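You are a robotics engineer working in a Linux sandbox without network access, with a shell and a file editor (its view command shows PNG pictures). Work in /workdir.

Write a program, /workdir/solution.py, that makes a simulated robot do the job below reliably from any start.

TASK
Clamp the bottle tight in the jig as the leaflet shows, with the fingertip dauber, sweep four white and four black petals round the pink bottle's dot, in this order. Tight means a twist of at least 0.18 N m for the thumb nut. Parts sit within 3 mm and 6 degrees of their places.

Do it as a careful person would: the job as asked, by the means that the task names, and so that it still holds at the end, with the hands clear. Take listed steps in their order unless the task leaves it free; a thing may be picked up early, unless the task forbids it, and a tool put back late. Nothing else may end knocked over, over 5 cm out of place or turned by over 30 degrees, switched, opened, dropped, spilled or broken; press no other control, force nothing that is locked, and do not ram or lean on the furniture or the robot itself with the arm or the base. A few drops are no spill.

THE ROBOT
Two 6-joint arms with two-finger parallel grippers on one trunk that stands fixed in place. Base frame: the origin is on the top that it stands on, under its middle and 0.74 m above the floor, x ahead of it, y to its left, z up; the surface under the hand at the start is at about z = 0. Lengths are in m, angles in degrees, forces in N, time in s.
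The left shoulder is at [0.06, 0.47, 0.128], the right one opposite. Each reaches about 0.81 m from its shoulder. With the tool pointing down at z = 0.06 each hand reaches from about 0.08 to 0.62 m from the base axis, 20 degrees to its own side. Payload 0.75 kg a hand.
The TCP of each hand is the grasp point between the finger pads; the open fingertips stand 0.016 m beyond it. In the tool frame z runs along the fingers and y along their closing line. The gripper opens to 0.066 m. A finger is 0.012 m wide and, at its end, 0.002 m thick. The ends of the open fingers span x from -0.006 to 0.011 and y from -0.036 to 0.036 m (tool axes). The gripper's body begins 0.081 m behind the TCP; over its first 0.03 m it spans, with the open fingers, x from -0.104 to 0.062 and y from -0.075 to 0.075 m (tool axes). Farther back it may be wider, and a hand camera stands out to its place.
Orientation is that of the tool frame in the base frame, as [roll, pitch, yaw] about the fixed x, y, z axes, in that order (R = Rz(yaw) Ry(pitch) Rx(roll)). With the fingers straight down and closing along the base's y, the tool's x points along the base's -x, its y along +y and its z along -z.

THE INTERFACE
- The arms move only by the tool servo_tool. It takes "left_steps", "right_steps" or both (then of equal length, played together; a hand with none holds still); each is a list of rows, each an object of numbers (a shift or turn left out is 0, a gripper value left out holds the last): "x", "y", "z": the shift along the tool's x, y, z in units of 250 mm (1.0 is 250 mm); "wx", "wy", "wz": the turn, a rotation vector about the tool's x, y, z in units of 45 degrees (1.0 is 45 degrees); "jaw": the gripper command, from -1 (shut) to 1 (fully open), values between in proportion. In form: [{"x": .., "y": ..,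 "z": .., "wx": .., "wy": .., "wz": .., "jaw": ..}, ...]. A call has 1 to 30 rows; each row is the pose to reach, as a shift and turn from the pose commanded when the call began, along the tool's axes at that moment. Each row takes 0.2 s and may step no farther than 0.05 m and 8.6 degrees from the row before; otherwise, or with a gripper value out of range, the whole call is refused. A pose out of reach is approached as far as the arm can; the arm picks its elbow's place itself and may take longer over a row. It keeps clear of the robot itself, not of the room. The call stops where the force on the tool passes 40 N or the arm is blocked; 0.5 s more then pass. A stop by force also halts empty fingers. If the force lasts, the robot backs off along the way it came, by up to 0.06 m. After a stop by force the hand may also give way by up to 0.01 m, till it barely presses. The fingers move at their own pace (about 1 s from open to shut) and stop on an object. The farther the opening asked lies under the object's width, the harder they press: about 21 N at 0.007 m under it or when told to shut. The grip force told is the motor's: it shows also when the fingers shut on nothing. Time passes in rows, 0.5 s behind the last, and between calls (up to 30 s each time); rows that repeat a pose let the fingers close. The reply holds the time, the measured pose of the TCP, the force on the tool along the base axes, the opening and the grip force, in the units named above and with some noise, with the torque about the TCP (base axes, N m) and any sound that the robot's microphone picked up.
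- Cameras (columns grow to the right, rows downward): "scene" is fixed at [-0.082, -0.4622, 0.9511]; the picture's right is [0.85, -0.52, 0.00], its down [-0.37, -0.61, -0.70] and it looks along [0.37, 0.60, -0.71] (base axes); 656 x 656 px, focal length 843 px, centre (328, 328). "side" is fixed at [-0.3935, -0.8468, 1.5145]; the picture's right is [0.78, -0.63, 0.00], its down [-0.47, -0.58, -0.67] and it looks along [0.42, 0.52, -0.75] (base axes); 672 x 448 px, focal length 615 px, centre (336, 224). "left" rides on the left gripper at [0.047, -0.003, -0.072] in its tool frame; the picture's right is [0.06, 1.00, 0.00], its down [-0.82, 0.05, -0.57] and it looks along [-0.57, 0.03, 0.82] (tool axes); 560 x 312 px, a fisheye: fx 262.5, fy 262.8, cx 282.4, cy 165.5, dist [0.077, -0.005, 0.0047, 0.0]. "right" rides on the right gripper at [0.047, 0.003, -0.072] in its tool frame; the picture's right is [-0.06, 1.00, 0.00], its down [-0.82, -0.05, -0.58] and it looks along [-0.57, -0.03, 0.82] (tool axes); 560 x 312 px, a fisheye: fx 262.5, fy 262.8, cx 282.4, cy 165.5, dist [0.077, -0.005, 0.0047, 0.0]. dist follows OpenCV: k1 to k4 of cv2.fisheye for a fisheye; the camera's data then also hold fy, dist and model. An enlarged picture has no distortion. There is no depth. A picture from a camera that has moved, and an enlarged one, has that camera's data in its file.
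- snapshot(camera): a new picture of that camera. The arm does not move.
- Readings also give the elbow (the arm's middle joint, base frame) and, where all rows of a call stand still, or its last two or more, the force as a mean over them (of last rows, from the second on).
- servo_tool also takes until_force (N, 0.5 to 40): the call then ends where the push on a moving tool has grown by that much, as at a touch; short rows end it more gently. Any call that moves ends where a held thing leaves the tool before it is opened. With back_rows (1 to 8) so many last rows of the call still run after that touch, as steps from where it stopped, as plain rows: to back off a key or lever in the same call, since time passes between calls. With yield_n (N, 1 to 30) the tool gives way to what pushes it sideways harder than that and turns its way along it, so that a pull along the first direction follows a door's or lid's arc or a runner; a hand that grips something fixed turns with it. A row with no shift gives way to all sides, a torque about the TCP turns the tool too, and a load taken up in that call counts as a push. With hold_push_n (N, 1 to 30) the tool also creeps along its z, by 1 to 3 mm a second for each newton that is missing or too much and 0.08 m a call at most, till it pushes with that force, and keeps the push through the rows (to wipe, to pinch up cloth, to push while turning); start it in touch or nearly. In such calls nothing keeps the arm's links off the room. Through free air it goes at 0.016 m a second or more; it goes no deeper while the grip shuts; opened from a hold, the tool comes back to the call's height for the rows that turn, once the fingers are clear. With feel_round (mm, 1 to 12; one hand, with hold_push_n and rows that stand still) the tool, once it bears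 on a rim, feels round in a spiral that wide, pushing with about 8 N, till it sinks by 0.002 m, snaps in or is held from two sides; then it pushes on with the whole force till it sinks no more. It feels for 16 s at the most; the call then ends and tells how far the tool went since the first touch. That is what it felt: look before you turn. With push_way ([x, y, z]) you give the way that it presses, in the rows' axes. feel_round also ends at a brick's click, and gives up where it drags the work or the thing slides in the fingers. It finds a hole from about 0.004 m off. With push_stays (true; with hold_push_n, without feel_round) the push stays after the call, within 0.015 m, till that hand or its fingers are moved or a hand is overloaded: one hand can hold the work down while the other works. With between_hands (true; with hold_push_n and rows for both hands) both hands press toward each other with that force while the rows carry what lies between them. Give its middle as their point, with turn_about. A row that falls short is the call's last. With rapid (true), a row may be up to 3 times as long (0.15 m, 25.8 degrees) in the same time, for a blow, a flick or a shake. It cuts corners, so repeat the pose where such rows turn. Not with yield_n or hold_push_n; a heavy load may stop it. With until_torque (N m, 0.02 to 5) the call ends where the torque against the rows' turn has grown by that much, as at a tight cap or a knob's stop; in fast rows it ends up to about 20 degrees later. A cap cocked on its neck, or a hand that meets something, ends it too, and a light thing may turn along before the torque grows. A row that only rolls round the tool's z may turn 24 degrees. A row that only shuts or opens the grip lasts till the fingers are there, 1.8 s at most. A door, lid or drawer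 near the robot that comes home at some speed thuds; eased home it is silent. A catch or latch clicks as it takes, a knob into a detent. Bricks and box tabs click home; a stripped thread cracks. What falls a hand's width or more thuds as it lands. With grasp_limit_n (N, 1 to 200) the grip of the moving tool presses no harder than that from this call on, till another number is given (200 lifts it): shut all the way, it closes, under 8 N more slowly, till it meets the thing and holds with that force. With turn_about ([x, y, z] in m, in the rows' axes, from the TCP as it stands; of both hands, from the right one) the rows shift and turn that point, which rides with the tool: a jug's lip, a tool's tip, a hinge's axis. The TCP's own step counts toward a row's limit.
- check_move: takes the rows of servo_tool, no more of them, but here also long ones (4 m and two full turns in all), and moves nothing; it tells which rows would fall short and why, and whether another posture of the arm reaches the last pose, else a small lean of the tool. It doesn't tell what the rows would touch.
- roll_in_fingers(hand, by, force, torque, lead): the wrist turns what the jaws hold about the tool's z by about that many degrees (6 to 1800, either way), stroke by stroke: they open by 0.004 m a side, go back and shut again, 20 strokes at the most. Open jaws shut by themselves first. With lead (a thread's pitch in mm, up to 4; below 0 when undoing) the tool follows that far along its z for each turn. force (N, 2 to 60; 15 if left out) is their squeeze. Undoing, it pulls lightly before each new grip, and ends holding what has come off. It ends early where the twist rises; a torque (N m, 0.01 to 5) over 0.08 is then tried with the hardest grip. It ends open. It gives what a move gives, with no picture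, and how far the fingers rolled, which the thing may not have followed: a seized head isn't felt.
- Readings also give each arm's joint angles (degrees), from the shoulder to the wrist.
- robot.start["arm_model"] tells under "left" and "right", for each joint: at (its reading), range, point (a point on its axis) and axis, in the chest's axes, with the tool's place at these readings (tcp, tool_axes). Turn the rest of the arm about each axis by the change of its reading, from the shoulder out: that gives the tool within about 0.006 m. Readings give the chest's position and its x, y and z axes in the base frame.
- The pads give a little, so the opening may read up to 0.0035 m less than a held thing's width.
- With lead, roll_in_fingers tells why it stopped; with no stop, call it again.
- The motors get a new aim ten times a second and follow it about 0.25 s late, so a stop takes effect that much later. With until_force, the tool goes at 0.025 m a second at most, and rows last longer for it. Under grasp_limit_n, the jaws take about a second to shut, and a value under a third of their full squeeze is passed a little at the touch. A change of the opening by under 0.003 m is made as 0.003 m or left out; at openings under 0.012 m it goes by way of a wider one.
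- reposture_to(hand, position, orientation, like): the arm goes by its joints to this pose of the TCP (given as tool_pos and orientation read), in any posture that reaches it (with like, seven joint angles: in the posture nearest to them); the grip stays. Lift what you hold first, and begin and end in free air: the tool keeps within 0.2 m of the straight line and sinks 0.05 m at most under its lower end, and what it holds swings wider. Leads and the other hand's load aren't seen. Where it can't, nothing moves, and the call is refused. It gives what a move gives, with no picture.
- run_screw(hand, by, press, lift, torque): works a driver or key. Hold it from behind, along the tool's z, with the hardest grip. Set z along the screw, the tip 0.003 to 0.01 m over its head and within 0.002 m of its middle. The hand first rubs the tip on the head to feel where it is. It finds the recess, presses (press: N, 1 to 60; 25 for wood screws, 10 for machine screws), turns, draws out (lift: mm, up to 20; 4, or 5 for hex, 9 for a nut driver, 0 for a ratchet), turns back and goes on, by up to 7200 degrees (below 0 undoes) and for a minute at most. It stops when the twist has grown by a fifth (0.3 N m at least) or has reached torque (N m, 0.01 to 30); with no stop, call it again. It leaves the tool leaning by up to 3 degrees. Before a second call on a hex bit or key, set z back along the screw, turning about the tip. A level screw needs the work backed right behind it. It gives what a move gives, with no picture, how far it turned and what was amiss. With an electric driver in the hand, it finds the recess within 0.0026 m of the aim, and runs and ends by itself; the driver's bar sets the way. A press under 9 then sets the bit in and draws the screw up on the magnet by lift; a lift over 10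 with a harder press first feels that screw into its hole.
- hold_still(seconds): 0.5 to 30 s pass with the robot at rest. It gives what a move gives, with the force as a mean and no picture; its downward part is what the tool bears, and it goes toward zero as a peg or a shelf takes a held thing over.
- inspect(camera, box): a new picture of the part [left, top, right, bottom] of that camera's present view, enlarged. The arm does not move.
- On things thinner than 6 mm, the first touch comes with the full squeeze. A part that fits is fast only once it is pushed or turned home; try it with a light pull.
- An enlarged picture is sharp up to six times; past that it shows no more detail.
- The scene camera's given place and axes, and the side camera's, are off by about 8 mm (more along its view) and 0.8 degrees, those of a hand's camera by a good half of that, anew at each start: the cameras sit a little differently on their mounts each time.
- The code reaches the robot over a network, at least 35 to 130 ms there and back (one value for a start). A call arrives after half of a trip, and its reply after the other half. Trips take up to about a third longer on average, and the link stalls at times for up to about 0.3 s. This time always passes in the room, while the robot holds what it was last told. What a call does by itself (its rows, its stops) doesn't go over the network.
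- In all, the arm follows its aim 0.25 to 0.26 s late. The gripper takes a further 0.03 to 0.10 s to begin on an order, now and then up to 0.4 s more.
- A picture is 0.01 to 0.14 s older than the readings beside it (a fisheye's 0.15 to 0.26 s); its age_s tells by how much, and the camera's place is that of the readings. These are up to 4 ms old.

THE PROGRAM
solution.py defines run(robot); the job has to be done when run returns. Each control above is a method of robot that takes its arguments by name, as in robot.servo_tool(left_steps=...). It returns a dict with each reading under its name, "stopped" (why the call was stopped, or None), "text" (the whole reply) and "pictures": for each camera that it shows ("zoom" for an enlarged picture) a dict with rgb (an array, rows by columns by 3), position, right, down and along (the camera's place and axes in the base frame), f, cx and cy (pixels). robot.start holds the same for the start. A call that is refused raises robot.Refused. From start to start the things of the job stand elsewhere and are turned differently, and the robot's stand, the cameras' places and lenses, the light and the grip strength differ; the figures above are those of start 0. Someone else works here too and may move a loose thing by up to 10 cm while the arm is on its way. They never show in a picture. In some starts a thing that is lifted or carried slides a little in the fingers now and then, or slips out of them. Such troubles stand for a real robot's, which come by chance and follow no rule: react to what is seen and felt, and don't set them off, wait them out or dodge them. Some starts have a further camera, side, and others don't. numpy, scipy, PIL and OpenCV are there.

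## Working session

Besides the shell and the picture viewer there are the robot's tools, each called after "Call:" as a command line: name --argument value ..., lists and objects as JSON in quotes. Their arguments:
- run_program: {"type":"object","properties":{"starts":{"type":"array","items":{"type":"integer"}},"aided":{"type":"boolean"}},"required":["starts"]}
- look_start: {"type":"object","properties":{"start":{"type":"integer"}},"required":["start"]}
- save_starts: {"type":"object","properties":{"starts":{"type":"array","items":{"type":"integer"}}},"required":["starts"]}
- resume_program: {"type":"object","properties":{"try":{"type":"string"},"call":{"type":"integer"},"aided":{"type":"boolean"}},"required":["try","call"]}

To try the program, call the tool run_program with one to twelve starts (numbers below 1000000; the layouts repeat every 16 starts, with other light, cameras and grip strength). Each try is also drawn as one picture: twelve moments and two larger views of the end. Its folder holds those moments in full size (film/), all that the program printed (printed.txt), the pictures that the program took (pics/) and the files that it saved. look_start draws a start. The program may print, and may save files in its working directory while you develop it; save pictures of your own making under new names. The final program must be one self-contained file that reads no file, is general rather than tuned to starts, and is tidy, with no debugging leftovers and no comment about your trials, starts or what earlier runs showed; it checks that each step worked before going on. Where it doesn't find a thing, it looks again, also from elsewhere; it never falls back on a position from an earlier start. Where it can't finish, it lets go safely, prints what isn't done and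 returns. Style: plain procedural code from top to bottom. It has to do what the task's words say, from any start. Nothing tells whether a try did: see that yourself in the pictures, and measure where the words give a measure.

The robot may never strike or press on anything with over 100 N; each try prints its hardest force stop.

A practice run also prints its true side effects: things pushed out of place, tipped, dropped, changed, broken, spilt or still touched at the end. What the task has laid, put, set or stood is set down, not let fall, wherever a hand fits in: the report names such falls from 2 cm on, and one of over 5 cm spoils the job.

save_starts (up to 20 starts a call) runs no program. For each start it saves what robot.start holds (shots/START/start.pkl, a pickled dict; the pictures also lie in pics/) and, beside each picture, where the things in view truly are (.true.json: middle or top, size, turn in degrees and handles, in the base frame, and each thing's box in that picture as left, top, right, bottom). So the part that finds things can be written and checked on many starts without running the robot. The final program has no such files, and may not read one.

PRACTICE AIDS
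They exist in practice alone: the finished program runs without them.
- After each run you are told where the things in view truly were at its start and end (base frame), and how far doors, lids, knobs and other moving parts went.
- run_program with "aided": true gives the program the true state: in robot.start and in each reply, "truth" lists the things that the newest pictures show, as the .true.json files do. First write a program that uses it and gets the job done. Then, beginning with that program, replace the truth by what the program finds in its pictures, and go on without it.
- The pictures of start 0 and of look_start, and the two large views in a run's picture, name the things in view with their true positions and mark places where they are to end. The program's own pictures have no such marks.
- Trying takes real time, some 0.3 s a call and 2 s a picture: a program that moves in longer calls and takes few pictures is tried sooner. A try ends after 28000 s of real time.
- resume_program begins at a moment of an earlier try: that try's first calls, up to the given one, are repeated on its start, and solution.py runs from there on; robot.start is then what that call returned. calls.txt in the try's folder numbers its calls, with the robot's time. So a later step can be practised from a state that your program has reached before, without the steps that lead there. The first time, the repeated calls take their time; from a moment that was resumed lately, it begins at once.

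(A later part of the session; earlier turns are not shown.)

```bash
cd /workdir; cat src/j_paint.py; cat dev_hooks.py; cat build.sh; cat tools/common.py; cat sum.sh step.sh
```

```text
# ---------------------------------------------------------------- the dauber

DAUBER_GRIP = grip_pose(0, 38, -28)
DAUBER_SEAT = (0, 0, 4 * MM)    # where its tip stands in the block


def facing(arm, point):
    """The upright dauber's pose with its tip at a point, turned so that the hand leans toward the arm's foot."""
    return pose(point) @ turn("z", np.arctan2(*(arm["foot"] - point)[1::-1]) / DEG)


def take_dauber(arm, room):
    """Draws the dauber out of its block, which is found under it."""
    dauber = loose(room, HANDLE)[0]
    holder = {**placed(HOLDER["shape"], shift(*dauber["pose"][:2, 3])), "kind": HOLDER}
    set_opening(arm, 34, 4)
    travel(arm, room, facing(arm, dauber["pose"][:3, 3]) @ shift(0.04, 0, 0.03) @ DAUBER_GRIP)
    for way, mm, degrees in (((0.015, 0, 0.005), 6, 25), ((0, 0, 0), 2, 2)):
        view = snapshot(arm)
        if not sight_part(arm, room, holder, view, mm, degrees):
            raise Failed("the dauber's block is not where it was")
        dauber["pose"] = upright = facing(arm, carry(holder["pose"], DAUBER_SEAT))
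        if not sight_part(arm, room, dauber, view, 1, 0, 3):
            raise Failed("the dauber is not seen in its block")
        dauber["pose"] = upright
        glide(arm, facing(arm, dauber["pose"][:3, 3]) @ shift(*way) @ DAUBER_GRIP, 10)
    settle(arm, facing(arm, dauber["pose"][:3, 3]) @ DAUBER_GRIP, (1, 1, 1.5), 1.0)
    arm["grip"] = inv(hand_pose(arm)) @ dauber["pose"]
    set_opening(arm, 0, 3)
    debug("closed", arm["opening"])
    if not 11 < arm["opening"] < 20:
        raise Failed("the fingers missed the dauber")
    room["parts"] = [part for part in room["parts"] if part["kind"] is not HOLDER] + [holder]
    dauber.update(kind=DAUBER, shape=DAUBER["shape"])
    arm["load"] = dauber
    glide(arm, shift(z=0.05) @ hand_pose(arm), 6)
    sight_load(arm, room, snapshot(arm))


def put_dauber_back(arm, room):
    """Stands the dauber in its block, without pushing: the fit is close and the block is light."""
    if not arm["load"]:
        take_dauber(arm, room)
    dauber, holder = arm["load"], loose(room, HOLDER)[0]
    travel(arm, room, shift(z=0.055) @ facing(arm, carry(holder["pose"], DAUBER_SEAT)) @ inv(arm["grip"]))
    for _ in range(4):
        for height, mm in ((42, 6), (36, 2)):
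            view = snapshot(arm)
            sight_load(arm, room, view)
            if not sight_part(arm, room, holder, view, mm, mm):
                raise Failed("the dauber's block is not where it was")
            place = facing(arm, carry(holder["pose"], DAUBER_SEAT))
            settle(arm, shift(z=height * MM) @ place, (0.8, 0.8, 2), 0.7, point=arm["grip"])
        ease_down(arm, place, 18)
        if off_place(arm, place)[2] < 6 * MM:
            break
        glide(arm, shift(z=0.045 - off_place(arm, place)[2]) @ hand_pose(arm), 6)
    else:
        raise Failed("the dauber does not go into its block")
    let_go(arm, 19)
    dauber.update(kind=HANDLE, shape=HANDLE["shape"], pose=place)
    look_at_seated(arm, room, dauber)
    if np.linalg.norm(dauber["pose"][:3, 3] - place[:3, 3]) > 7 * MM:
        raise Failed("the dauber does not stand in its block")


# ---------------------------------------------------------------- painting

BALL = shift(z=6 * MM)         # the middle of the dauber's round tip
BODY = 35.8 * MM               # the bottle's radius
PRESS = 2.0 * MM               # how far the tip's command lies under what it touches, for a good newton
FRICTION = 0.7
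GIVE = np.array([[0.4, 0, -0.25], [0, 2.85, 0], [-0.25, 0, 1]])    # the arm's relative give: inward, sideways, upward


def ball(arm):
    return (hand_pose(arm) @ arm["grip"] @ BALL)[:3, 3]


def round_dot(dot, along, across, above=0.0):
    """Points over the bottle's side, from their distances along its surface from the dot."""
    angle = np.asarray(across) / BODY
    return carry(dot, np.stack([along + 0 * angle, (BODY + above) * np.sin(angle), (BODY + above) * np.cos(angle) - BODY], -1))


def creep(arm, point, elbow=0.4):
    """Sends the tip's command to a point and tilts the hand so that the elbow opens by at least so many degrees.

    The joints then keep sliding the same way and their friction stays the same, so that the
    command's lead over the tip tells how hard it presses. Returns that lead.
    """
    aim, held = arm["aim"], inv(arm["grip"] @ BALL)
    inward = unit((arm["foot"] - aim[:3, 3]) * [1, 1, 0])
    tilted = Rotation.from_rotvec(np.outer([0, 1], np.cross(inward, [0, 0, DEG]))).as_matrix() @ aim[:3, :3]
    angles = [angles_for(arm, T @ held) for T in (aim, pose(point, tilted[0]), pose(point, tilted[1]))]
    if any(each is None for each in angles):
        raise Failed("the dauber's way is out of reach")
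    before, level, leaning = angles
    tilt = max((before[2] - elbow - level[2]) / (leaning[2] - level[2]), 0.2)
    tools = forward(arm, np.array([before, level + tilt * (leaning - level)]))[0]
    play(arm, [row(to_vector(inv(tools[0]) @ tools[1]))])
    arm["aim"] = true_pose(arm, level + tilt * (leaning - level)) @ inv(held)
    return arm["aim"][:3, 3] - ball(arm)


def touch_down(arm, point, doubt):
    """Sets the tip's middle lightly down on a point whose height is known within doubt.

    Returns the lead that the command has in free air.
    """
    above = facing(arm, point) @ shift(0.008, 0, doubt + 0.013) @ turn("y", 9)
    settle(arm, above, (3, 3, 2), 1.5, point=arm["grip"] @ BALL)
    arm["aim"] = hand_pose(arm) @ arm["grip"] @ BALL
    leads = [creep(arm, arm["aim"][:3, 3] - 0.004 * above[:3, 0], 2.0) for _ in range(2)][1:]
    for height in (6, 4, 2, 0):
        lead = np.r_[np.mean(leads[-2:], 0)[:2], np.mean(leads, 0)[2]]
        leads.append(creep(arm, point + lead + [0, 0, doubt + height * MM]))
    debug("leads", np.array(leads)[:, 2] / MM)
    lead, stalled = np.mean(leads[-4:], 0), False
    while ball(arm)[2] > point[2] - doubt - 2 * MM:
        height = ball(arm)[2]
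        creep(arm, np.r_[point[:2], height - (2 if stalled else 1) * PRESS] + lead)
        debug("   down", (ball(arm) - point) / MM, (arm["aim"][:3, 3] - ball(arm) - lead) / MM)
        if stalled and height - ball(arm)[2] < 0.8 * MM:
            return lead
        stalled = height - ball(arm)[2] < 0.8 * MM
    raise Failed("the dauber's tip meets nothing")


def sweep(arm, dot, radius, start, end):
    """Sweeps one petal, an arc round the dot. The arm is soft sideways: its command must run ahead by what it gives."""
    def arc(angle):
        place = radius * np.cos(angle * DEG), radius * np.sin(angle * DEG)
        point = round_dot(dot, *place, 6 * MM)
        return point, unit(point - round_dot(dot, *place))

    point, normal = arc(start)
    lead, axes = touch_down(arm, point, 3 * MM), facing(arm, point)[:3, :3]
    sunk = (ball(arm) - point) @ normal / normal[2]
    stride, angle, extra = np.sign(end - start) * 2.2 * MM / radius / DEG, start, np.zeros(3)
    for _ in range(40):
        if (end - angle) / stride < 0.3:
            glide(arm, shift(z=0.03) @ hand_pose(arm), 15)
            return
        point, normal = arc(angle + stride)
        way = arc(angle + 1.4 * stride)[0] - ball(arm)
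        way = unit(way - (way @ normal) * normal)
        push = FRICTION * way - normal
        ahead = axes @ (GIVE @ axes.T @ (PRESS * push / -push[2]) + [0, 0.8 * MM * way @ axes[:, 1], 0])
        now = creep(arm, point + lead + ahead + extra + [0, 0, sunk])
        miss = point - ball(arm)
        height = -miss @ normal / normal[2]
        sunk = max(min(sunk, (sunk + height) / 2), height - PRESS / 2)
        extra += 0.4 * (miss + [0, 0, height]) * [1, 1, 0]
        local = carry(inv(dot), ball(arm))
        across = BODY * np.arctan2(local[1], local[2] + BODY)
        angle += wrap(np.arctan2(across, local[0]) / DEG - angle)
        debug("  r %.1f a %.0f h %.1f" % (np.hypot(local[0], across) / MM, angle, height / MM), "extra", extra @ axes / MM, "lead", (now - lead) @ axes / MM)
        if np.linalg.norm(now - lead) > 0.02 or np.linalg.norm(miss) > 0.008:
            break
    raise Failed("the dauber does not get along its petal")


def look_past_dauber(arm, room, point, aside=0.04):
    """A view of a point from beside it, with the dauber upright and measured afresh."""
    travel(arm, room, facing(arm, point) @ shift(0.04, aside, 0.05) @ inv(arm["grip"]))
    view = snapshot(arm)
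    for _ in range(2):
        sight_load(arm, room, view)
    sight_jig(arm, room, view)
    return with_tones(arm, view)


def tip_paint(arm, view):
    """The paint that shows on the dauber's tip, or None."""
    spots = np.array(list(product((2.5, 4), (-2, 0, 2), (2, 3)))) * MM
    light, _, yellow = np.median(sample(view["tones"], project(view, carry(inv(arm["mount"]) @ arm["grip"], spots))), 0)
    debug("tip", light, yellow)
    return "black" if light < -0.52 else "white" if yellow < -0.1 else None


def sight_paints(arm, room):
    """Finds the blobs on the palette afresh: from either side of it, else from high above."""
    middle = (room["paints"]["white"] + room["paints"]["black"]) / 2
    for aside in (0.065, -0.065, None):
        views = [look_past_dauber(arm, room, middle + [0, 0, 0.01], aside)] if aside else look_round(arm, room, FAR_FAN)
        record("pal", arm, views[0], grip=arm["grip"])
        paints = find_paints(views, middle, 0.13)
        if paints:
            room["paints"] = paints
            return
    raise Failed("the palette is not found")


def dip(arm, room, paint):
    """Loads the dauber's tip from a blob on the palette."""
    sight_paints(arm, room)
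    point = room["paints"][paint] + [0, 0, 8 * MM]
    travel(arm, room, facing(arm, point) @ shift(0.008, 0, 0.03) @ inv(arm["grip"]))
    touch_down(arm, point, 5 * MM)
    debug("dip", (ball(arm) - point) / MM)
    glide(arm, shift(z=0.04) @ hand_pose(arm), 15)


def unrolled(view, dot, reach):
    """The bottle's side round a dot, in cells of half a millimetre: distances along and across, tones and what is shown."""
    along, across = np.meshgrid(*[np.arange(-half, half, 0.5 * MM) for half in reach])
    return (along, across, *shown_at(view, view["tones"], round_dot(dot, along, across)))


def sight_dot(view, dot, reach):
    """The dot's frame, from the darkest spot on the bottle within reach (along, across) of a guess; None if there is none."""
    along, across, tones, shown = unrolled(view, dot, np.array(reach) + 0.012)
    light = tones[..., 0]
    dark = (cv2.GaussianBlur(light, (0, 0), 14) - cv2.GaussianBlur(light, (0, 0), 4)) * (cv2.erode(np.uint8(shown), np.ones((25, 25))) > 0)
    dark *= (np.abs(along) < reach[0]) & (np.abs(across) < reach[1])
    spot = np.array([along.flat[dark.argmax()], across.flat[dark.argmax()]])
    if dark.max() < 0.1:
        return None
    for _ in range(3):
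        near = np.hypot(along - spot[0], across - spot[1]) < 9 * MM
        weight = (np.percentile(light[near], 80) - 0.1 - light).clip(0) * near
        spot = np.array([(weight * along).sum(), (weight * across).sum()]) / weight.sum()
    debug("dot by", spot / MM, "darkness", dark.max())
    return dot @ shift(spot[0], 0, -BODY) @ turn("x", -spot[1] / BODY / DEG) @ shift(z=BODY)


def find_dot(arm, room):
    """Finds the dot on the bottle's upper side, from either side of it."""
    guess = room["jig"]["pose"] @ shift(0, -0.055, AXIS * MM + BODY) @ turn("z", 90)
    for aside in (0.04, -0.04):
        room["dot"] = sight_dot(look_past_dauber(arm, room, guess[:3, 3], aside), guess, (0.03, 0.022))
        if room["dot"] is not None:
            debug("DOT", where(room, room["dot"]))
            return
    raise Failed("the bottle's dot is not found")


def paint_petal(arm, room, paint, radius, start, end):
    """Dips the dauber and sweeps a petal, and sees that the tip has taken the paint and that the petal shows."""
    if not arm["load"]:
        take_dauber(arm, room)
    if room["dot"] is None:
        find_dot(arm, room)
    dip(arm, room, paint)
    dot = room["dot"]
    before = look_past_dauber(arm, room, dot[:3, 3])
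    record("w", arm, before, dot=dot, grip=arm["grip"])
    if tip_paint(arm, before) != paint:
        raise Failed("the dauber has not taken the %s paint" % paint)
    glide(arm, facing(arm, dot[:3, 3]) @ shift(0.02, 0, 0.03) @ inv(arm["grip"]))
    sweep(arm, dot, radius * MM, start, end)
    after = look_past_dauber(arm, room, dot[:3, 3])
    record("w", arm, after, dot=dot, grip=arm["grip"])
    angles = np.linspace(start, end, 9)[1:-1] * DEG
    line = round_dot(dot, radius * MM * np.cos(angles), radius * MM * np.sin(angles))[None]
    change = shown_at(after, after["tones"], line)[0] - shown_at(before, before["tones"], line)[0]
    light, red, _ = np.percentile(change[0], 25, axis=0)
    debug("petal change", light, red)
    if red > -0.025 if paint == "white" else light > -0.04:
        raise Failed("a %s petal does not show on the bottle" % paint)

import pickle
np.set_printoptions(precision=2,suppress=True,linewidth=200)
TRACE=[];RECORDS=[];KEPT=[0]
import builtins,os
def print(*a,flush=True):
    if os.getcwd()=='/workdir': return builtins.print(*a,flush=True)
    with open('log.txt','a') as f: builtins.print(*a,file=f)
def debug(*a): print(*a)
def show(v): return np.r_[v[:3]/MM,v[3:]/DEG]
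def gap(A,B): return show(to_vector(inv(A)@B))
def draw(view,camera,things,blockers=(),scale=2,col=(255,0,0)):
    im=cv2.resize(view['rgb'],None,fx=scale,fy=scale,interpolation=cv2.INTER_CUBIC)
    for t in things:
        e=visible_edges(view,camera,t,list(things)+list(blockers))
        if not len(e): continue
        px,n=traces(view,inv(camera)@t['pose'],e)
        o,s=nearest_steps(view,px,n,2,t["shape"].get("tint"))
        for p,oo,ss in zip((px+0.5)*scale-0.5,o,s):
            cv2.circle(im,(int(round(p[0]*16)),int(round(p[1]*16))),12,(0,255,0) if abs(oo)<1.2 and ss>0.055 else col,-1,cv2.LINE_AA,4)
    return im
def keep(name,view,camera,things,blockers=()):
    KEPT[0]+=1
    cv2.imwrite('k%03d_%s.jpg'%(KEPT[0],name),draw(view,camera,things,blockers,2 if view.get('model')=='fisheye' else 1)[...,::-1])
    print('   [k%03d]'%KEPT[0])
def record(name,arm,view,**more):
    RECORDS.append(dict(name=name,side=arm['side'],view={k:x for k,x in view.items() if k not in("image","tones","open","blockers")},tool=hand_pose(arm),mount=arm['mount'],angles=arm['angles'],read=arm['read'],opening=arm['opening'],errors=arm['errors'],**more))
def dump():
    pickle.dump(RECORDS,open('records.pkl','wb'));np.savetxt('trace.txt',np.array(TRACE),'%.2f')
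class Counter:
    def __init__(s,r): s.r=r; s.n=0; s.start=r.start; s.Refused=r.Refused
    def __getattr__(s,k):
        f=getattr(s.r,k)
        def g(**kw):
            s.n+=1; return f(**kw)
        return g
def save_state(name,robot,**state):
    def strip(o):
        return {k:(None if k in('robot','reply') else v) for k,v in o.items()} if isinstance(o,dict) and 'robot' in o else o
    pickle.dump({'n':robot.n,**{k:strip(v) for k,v in state.items()}},open('state_%s.pkl'%name,'wb'))
    print('STATE',name,'after call',robot.n,flush=True)
def load_state(path,robot):
    st=pickle.load(open(path,'rb'));kinds={k['name']:k for k in(SADDLE,STOP,REST,BOTTLE,BAR,NUT,HOLDER,HANDLE)}
    robot.n=st.get('n',273)
    for v in st.values():
        if isinstance(v,dict) and 'robot' in v: v['robot']=robot;note(v,robot.hold_still(seconds=0.5))
    for p in st['room']['parts']:
        p['kind']=kinds.get(p['kind']['name'],p['kind']);p['shape']=p['kind']['shape']
    return st
def refresh(room):
    room['jig']['shape']=jig_shape()
    for f in room['fixtures']+room['walls']: f['shape'].setdefault('tint',None)
STATE={}
def mark(step,arguments,attempt):
    robot=STATE['robot'];k=STATE['k']=STATE.get('k',0)+1
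    name=step.__name__+''.join(' '+(a['name'] if isinstance(a,dict) and 'name' in a else str(a) if isinstance(a,(str,int,float)) or (isinstance(a,tuple) and not isinstance(a[0],tuple)) else '') for a in arguments)
    print('=====',k,name,'attempt',attempt,'call',robot.n,'t',max(STATE[s]['reply']['t'] for s in('left','right')))
    def strip(o): return {k:(None if k in('robot','reply') else v) for k,v in o.items()}
    pickle.dump({'n':robot.n,'left':strip(STATE['left']),'right':strip(STATE['right']),'room':STATE['room']},open('state_%02d.pkl'%k,'wb'))
def finish(robot):
    print('===== END call',robot.n,'t',max(STATE[s]['reply']['t'] for s in('left','right')));dump()
def resume(robot,path):
    robot=Counter(robot);st=pickle.load(open(path,'rb'))
    kinds={(k['name'],len(k['skin'])):k for k in(SADDLE,STOP,REST,BOTTLE,BAR,NUT,HOLDER,HANDLE,DAUBER)}
    robot.n=st['n']
    for s in('left','right'): st[s]['robot']=robot
    reply=robot.hold_still(seconds=0.5)
    for s in('left','right'): note(st[s],reply)
    for p in st['room']['parts']:
        p['kind']=kinds[p['kind']['name'],len(p['kind']['skin'])];p['shape']=p['kind']['shape']
    for t in [st['room']['jig']]: t.setdefault('doubt',np.zeros((6,6)))
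    STATE.update(robot=robot,left=st['left'],right=st['right'],room=st['room'])
    return robot,st['left'],st['right'],st['room']
#!/bin/bash
# build.sh main.py : development build
cat src/[a-y]_*.py dev_hooks.py "$@" > solution.py && python3 -m py_compile solution.py

NAMES={'bottle saddle':SADDLE,'end stop':STOP,'neck rest':REST,'clamp bar':BAR,'thumb nut':NUT,'pink bottle':BOTTLE}
TRUE_JIG=shift(0.275,0.11)
def truth_room(robot,room):
    F=room['jig']['pose']@inv(TRUE_JIG)
    room['parts']=[]
    for t in robot.start['truth']:
        if t['name'] in NAMES:
            k=NAMES[t['name']]
            T=shift(t['centre'][0],t['centre'][1],t['foot_top_z'][0])@turn('z',t['yaw']+90) if k is not BOTTLE else shift(*t['centre'])@turn('z',-90)
            room['parts'].append({**placed(k['shape'],F@T),'kind':k})
    room['fixtures']=[room['jig'],placed(rack_shape(),F@shift(0.43,0.41))]
    room['walls']=[placed(shape([],[block((-600,900),(622,900),(-10,900)),block((-600,900),(575,900),(250,900)),solid([(x,y,z) for x,z in((530,0),(610,270),(900,0),(900,270)) for y in(-600,340)]),solid([(x,y,z) for x,z in((580,0),(630,270),(900,0),(900,270)) for y in(340,700)])]),F)]
def survey_views(arm,room):
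    for bearing,radius,lean in((-2,0.27,25),(-22,0.27,25),(-42,0.27,25),(-62,0.27,25),(-82,0.27,25),(-50,0.42,10),(-28,0.42,10),(-5,0.40,10)):
        T=pose(arm['foot']+arm['errors'][10:]*MM)@turn('z',bearing)@shift(radius,0,0.25)@turn('y',lean)@DOWN
        travel(arm,room,T); record('survey',arm,snapshot(arm))
def where(room,T): return gap(room['jig']['pose'],T)
def truth(robot,name,camera='side'):
    if 'truth' not in robot.start: return
    p=robot.snapshot(camera=camera if camera in robot.start['pictures'] else 'scene');print('   TRUTH',[(t['centre'],t['yaw'],t['tilt']) for t in p['truth'] if name in t['name'] and (name!='nut' or t['centre'][2]>.02)])
#!/bin/bash
# sum.sh run : steps and troubles of each start
for d in $(ls -d runs/$1_start* | sort -t t -k3 -n); do echo "## $d"; awk '/^=====/{s=$2" "$3" "$4" "$5" "$6" "$7" "$8" "$9" "$10" "$11; sub(/attempt/,"a",s); last=$0} /^Trouble|^Stopped|^The bottle|^FAILED/{print "  ["s"] "$0} END{print "  "last}' $d/log.txt | cut -c1-200; tail -3 $d/printed.txt; done
#!/bin/bash
# step.sh rundir from [to] : log of steps
awk -v a=$2 -v b=${3:-$2} '/^=====/{on=($2>=a && $2<=b)} on' runs/$1/log.txt | awk '/^   \[k/{printf " %s",$1;next}{printf "\n%s",$0}' | sed 's/  */ /g; s/stopped in row [0-9]* (\w* hand): //; s/; the commanded pose is now the measured one//' | cut -c1-150; echo
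```

```bash
cd /workdir; ./sum.sh 042; head -60 runs/042_start0/trace.txt
```

```text
## runs/042_start0
  [16 fit_part thumb nut (36, 90, 113) 10 a 0] Trouble: the thumb nut does not sit right
  [31 go_home a 0 call 1534 t 1812.7  ] The bottle is clamped and the petals are painted.
  ===== END call 1535 t 1818.4
## runs/042_start1
  [25 paint_petal black 13.2 -50 50 a 0 call 1017] Trouble: a black petal does not show on the bottle
  [26 paint_petal black 13.2 -50 50 a 1 call 1066] Trouble: a black petal does not show on the bottle
  [32 go_home a 0 call 1384 t 1791.7  ] The bottle is clamped and the petals are painted.
  ===== END call 1385 t 1797.1
## runs/042_start2
  [30 go_home a 0 call 1455 t 1660.6  ] The bottle is clamped and the petals are painted.
  ===== END call 1456 t 1666.0
## runs/042_start3
  [13 fit_part clamp bar (0, 90, 92) 31 a 0] Trouble: the clamp bar does not sit right
  [14 fit_part clamp bar (0, 90, 92) 31 a 1] Trouble: the clamp bar does not sit right
  [15 fit_part clamp bar (0, 90, 92) 31 a 2] Trouble: the clamp bar does not sit right
  [16 fit_part clamp bar (0, 90, 92) 31 a 3] Trouble: the clamp bar does not sit right
  [18 fit_part thumb nut (-36, 90, 113) 10 a 0] Trouble: the thumb nut is not where it was
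  [26 paint_petal white 16.3 -5 95 a 0 call 1288] Trouble: the dauber does not get along its petal
  [28 paint_petal white 16.3 185 85 a 0 call 1391] Trouble: the dauber does not get along its petal
  [29 paint_petal white 16.3 185 85 a 1 call 1434] Trouble: the dauber does not get along its petal
  [30 paint_petal white 16.3 185 85 a 2 call 1479] Trouble: the dauber does not get along its petal
  [31 paint_petal white 16.3 185 85 a 3 call 1529] Trouble: the dauber does not get along its petal
  [32 paint_petal white 16.3 185 85 a 4 call 1576] Trouble: the dauber has not taken the white paint
  [33 paint_petal white 16.3 185 85 a 5 call 1598] Trouble: the dauber has not taken the white paint
  [33 paint_petal white 16.3 185 85 a 5 call 1598] Stopped: the dauber has not taken the white paint. Not done: white petals, black petals, dauber back in its block.
  ===== END call 1686 t 2052.8
## runs/042_start4
  [16 fit_part thumb nut (36, 90, 113) 10 a 0] Trouble: the thumb nut does not sit right
  [31 go_home a 0 call 1635 t 1897.3  ] The bottle is clamped and the petals are painted.
  ===== END call 1636 t 1903.0
## runs/042_start5
  [16 fit_part thumb nut (36, 90, 113) 10 a 0] Trouble: the thumb nut does not sit right
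  [31 go_home a 0 call 1393 t 1716.1  ] The bottle is clamped and the petals are painted.
  ===== END call 1394 t 1721.5
## runs/042_start7
  [16 fit_part thumb nut (36, 90, 113) 10 a 0] Trouble: the thumb nut is not where it was
  [31 go_home a 0 call 1573 t 1867.9  ] The bottle is clamped and the petals are painted.
  ===== END call 1574 t 1873.7
## runs/042_start9
  [30 go_home a 0 call 1319 t 1587.2  ] The bottle is clamped and the petals are painted.
  ===== END call 1320 t 1592.3
## runs/042_start10
  [13 fit_part clamp bar (0, 90, 92) 31 a 0] Trouble: the clamp bar does not go into its place
  [14 fit_part clamp bar (0, 90, 92) 31 a 1] Trouble: the clamp bar does not go into its place
  [27 paint_petal black 13.2 -50 50 a 0 call 1414] Trouble: a black petal does not show on the bottle
  [28 paint_petal black 13.2 -50 50 a 1 call 1462] Trouble: a black petal does not show on the bottle
  [29 paint_petal black 13.2 -50 50 a 2 call 1512] Trouble: a black petal does not show on the bottle
  [30 paint_petal black 13.2 -50 50 a 3 call 1563] Trouble: a black petal does not show on the bottle
  [31 paint_petal black 13.2 -50 50 a 4 call 1614] Trouble: a black petal does not show on the bottle
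  [32 paint_petal black 13.2 -50 50 a 5 call 1665] Trouble: a black petal does not show on the bottle
  [32 paint_petal black 13.2 -50 50 a 5 call 1665] Stopped: a black petal does not show on the bottle. Not done: black petals, dauber back in its block.
  ===== END call 1899 t 2180.7
## runs/042_start12
  [30 go_home a 0 call 1259 t 1545.1  ] The bottle is clamped and the petals are painted.
  ===== END call 1260 t 1550.4
## runs/042_start13
  [30 go_home a 0 call 1384 t 1698.1  ] The bottle is clamped and the petals are painted.
  ===== END call 1385 t 1703.2
## runs/042_start14
  [11 fit_part neck rest (0, 90, 18.0) 105 a 0] Trouble: the left arm stopped in row 6 (left hand): the held thing left the tool
  [17 fit_part thumb nut (36, 90, 113) 10 a 0] Trouble: the thumb nut does not sit right
  [32 go_home a 0 call 1374 t 1750.7  ] The bottle is clamped and the petals are painted.
  ===== END call 1375 t 1756.0
0.00 -0.14 1.09 19.32 -0.29 0.34 -0.21 0.40 0.79 -1.80 1.20 -0.11 -1.80 1.20 17.86
1.00 0.06 0.59 17.86 -0.49 0.24 -0.21 0.40 -0.11 -1.80 1.20 -0.98 3.60 1.90 14.79
2.00 -0.39 -0.76 14.79 -0.39 -0.16 0.21 0.40 -0.98 3.60 1.90 -1.88 3.01 1.00 14.69
3.00 -0.38 -0.76 14.69 -0.39 -0.16 0.21 0.40 -1.88 3.01 1.00 -1.78 4.51 4.20 13.22
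4.00 -0.08 -0.64 13.22 -0.29 -0.15 0.23 0.40 -1.78 4.51 4.20 -2.96 7.81 6.60 13.23
5.00 -0.17 -0.27 13.23 0.11 0.06 0.15 1.50 -2.96 7.81 6.60 -2.87 6.11 3.50 12.08
6.00 -0.17 0.62 12.08 0.50 0.17 0.07 0.40 -2.87 6.11 3.50 2.57 -5.41 -1.80 12.01
7.00 -0.14 0.55 12.01 0.50 0.28 -0.02 0.40 2.57 -5.41 -1.80 2.97 -6.91 -1.50 12.10
8.00 0.05 0.31 12.10 0.11 0.07 -0.05 1.50 2.97 -6.91 -1.50 2.08 -3.81 0.90 12.20
9.00 0.04 0.30 12.20 0.11 0.07 -0.05 1.50 2.08 -3.81 0.90 0.59 -2.30 1.50 12.10
10.00 0.05 0.24 12.10 0.01 0.07 -0.05 0.40 0.59 -2.30 1.50 -0.79 2.50 2.90 11.90
11.00 0.12 0.38 11.90 0.11 0.07 -0.04 0.40 -0.79 2.50 2.90 -0.29 2.40 3.10 11.81
12.00 0.12 0.45 11.81 0.12 0.08 -0.24 0.40 -0.29 2.40 3.10 1.78 -4.01 1.10 10.78
13.00 0.48 0.51 10.78 0.02 -0.02 -0.24 0.40 1.78 -4.01 1.10 2.18 -3.91 0.80 10.68
14.00 0.49 0.51 10.68 0.02 -0.02 -0.24 0.40 2.18 -3.91 0.80 2.19 -2.01 1.00 10.39
15.00 0.60 0.46 10.39 -0.08 -0.02 -0.24 0.40 2.19 -2.01 1.00 1.79 -2.41 2.20 10.26
16.00 0.27 0.32 10.26 -0.08 -0.02 -0.24 1.50 1.79 -2.41 2.20 -2.27 6.31 3.50 7.39
17.00 0.81 0.23 7.39 0.11 -0.02 -0.10 2.00 -2.27 6.31 3.50 0.50 -0.10 2.80 7.00
18.00 0.83 0.25 7.00 0.11 -0.02 -0.10 2.00 0.50 -0.10 2.80 -0.49 2.50 3.60 5.19
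19.00 0.41 0.19 5.19 0.20 -0.02 0.01 2.00 -0.49 2.50 3.60 -1.08 4.01 4.30 3.31
20.00 0.69 0.37 3.31 0.30 -0.01 0.03 2.00 -1.08 4.01 4.30 -0.87 6.80 3.80 1.71
21.00 0.51 0.25 1.71 0.50 -0.00 0.05 2.00 -0.87 6.80 3.80 -1.26 7.21 7.30 1.62
22.00 0.55 0.29 1.62 0.50 -0.00 0.05 2.00 -1.26 7.21 7.30 -1.37 5.61 11.00 1.29
23.00 0.04 0.52 1.29 0.60 0.10 0.16 2.00 -1.37 5.61 11.00 -2.17 6.61 14.30 1.26
24.00 0.35 0.75 1.26 0.79 0.20 0.17 2.00 -2.17 6.61 14.30 0.02 4.30 16.30 1.26
0.00 -0.30 -0.78 20.14 -0.36 0.15 -0.44 0.40 -0.89 1.00 4.10 -0.40 -0.10 2.70 19.23
1.00 -0.08 -1.01 19.23 -0.27 0.13 -0.05 0.40 -0.40 -0.10 2.70 1.20 -0.21 2.00 18.07
2.00 0.01 -0.98 18.07 -0.37 0.03 -0.03 0.40 1.20 -0.21 2.00 -0.99 1.70 2.80 17.78
3.00 1.27 0.81 17.78 0.12 -0.17 -0.01 0.40 -0.99 1.70 2.80 -0.40 0.60 2.60 17.68
4.00 1.37 0.81 17.68 0.12 -0.17 -0.01 0.40 -0.40 0.60 2.60 1.00 -0.80 3.10 17.50
5.00 0.85 0.73 17.50 0.12 -0.16 -0.01 0.40 1.00 -0.80 3.10 1.19 -2.81 1.90 15.25
6.00 0.36 0.00 15.25 -0.27 -0.15 -0.03 1.50 1.19 -2.81 1.90 -0.69 2.20 2.40 14.97
7.00 -0.32 0.81 14.97 0.11 0.03 0.31 0.40 -0.69 2.20 2.40 -0.59 2.00 3.10 14.80
8.00 -0.23 0.61 14.80 0.11 -0.07 0.31 0.40 -0.59 2.00 3.10 0.00 0.90 2.20 14.75
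9.00 -0.64 0.56 14.75 0.02 0.04 0.03 0.40 0.00 0.90 2.20 -0.09 1.60 1.60 14.04
10.00 -0.40 0.11 14.04 -0.08 0.04 0.05 1.50 -0.09 1.60 1.60 0.21 1.40 3.00 13.75
11.00 -0.52 0.20 13.75 -0.08 0.04 0.06 0.40 0.21 1.40 3.00 0.01 1.10 3.30 12.63
12.00 -0.31 -0.84 12.63 -0.18 0.05 -0.02 0.40 0.01 1.10 3.30 -0.30 0.20 2.90 11.83
13.00 -0.42 -0.54 11.83 -0.18 0.05 -0.01 0.40 -0.30 0.20 2.90 -0.88 3.40 2.90 9.95
14.00 -0.26 0.01 9.95 0.11 0.16 -0.04 1.50 -0.88 3.40 2.90 -1.39 1.71 3.00 9.56
15.00 0.02 0.01 9.56 0.11 0.17 -0.04 1.50 -1.39 1.71 3.00 0.81 1.40 2.90 9.27
16.00 -0.00 0.38 9.27 0.21 0.17 -0.05 1.50 0.81 1.40 2.90 -0.09 1.80 3.20 8.79
17.00 -0.02 0.67 8.79 0.31 0.17 -0.06 2.00 -0.09 1.80 3.20 -0.80 0.70 3.20 6.22
18.00 0.12 -0.19 6.22 0.21 0.08 -0.12 2.00 -0.80 0.70 3.20 0.00 0.70 3.60 4.64
19.00 0.11 0.32 4.64 0.21 0.09 -0.11 2.00 0.00 0.70 3.60 0.21 1.60 3.20 2.46
20.00 0.28 0.18 2.46 0.40 0.09 -0.13 2.00 0.21 1.60 3.20 1.38 -3.21 4.40 1.04
21.00 0.03 -0.05 1.04 0.40 0.10 -0.12 2.00 1.38 -3.21 4.40 1.39 -2.11 8.00 1.04
22.00 0.04 0.00 1.04 0.41 0.10 -0.22 2.00 1.39 -2.11 8.00 1.90 -0.51 11.50 0.95
0.00 2.28 0.64 19.25 0.44 0.05 0.29 0.40 -6.91 17.73 1.40 -3.46 9.02 -0.40 19.46
1.00 2.37 0.62 19.46 0.44 0.05 0.29 0.40 -3.46 9.02 -0.40 1.07 -5.11 -3.80 20.90
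2.00 1.04 0.09 20.90 0.34 0.35 0.29 0.40 1.07 -5.11 -3.80 4.55 -10.52 -2.80 26.86
3.00 0.51 1.72 26.86 0.65 0.48 -0.19 0.40 4.55 -10.52 -2.80 2.87 -7.01 -2.90 27.36
4.00 0.62 1.83 27.36 0.65 0.38 -0.20 0.40 2.87 -7.01 -2.90 5.92 -15.13 -3.60 30.21
5.00 0.42 0.44 30.21 0.25 0.17 -0.02 1.50 5.92 -15.13 -3.60 3.47 -6.72 -0.20 30.21
6.00 0.32 0.34 30.21 0.25 0.17 -0.02 1.50 3.47 -6.72 -0.20 5.62 -15.73 -3.20 28.30
7.00 -0.31 0.50 28.30 -0.04 0.08 -0.11 0.40 5.62 -15.73 -3.20 3.65 -9.22 -1.00 28.39
8.00 -0.42 0.50 28.39 -0.04 0.08 -0.11 1.50 3.65 -9.22 -1.00 0.21 2.10 1.60 26.73
9.00 -0.39 -0.37 26.73 -0.04 -0.32 0.09 1.50 0.21 2.10 1.60 3.25 -9.82 -1.00 26.23
0.00 -0.02 -0.66 17.83 -0.17 -0.19 -0.15 0.40 5.64 -12.73 -2.90 4.55 -9.62 -2.10 18.03
1.00 -0.00 -0.65 18.03 -0.18 -0.19 -0.05 0.40 4.55 -9.62 -2.10 3.66 -8.92 -2.30 18.03
```

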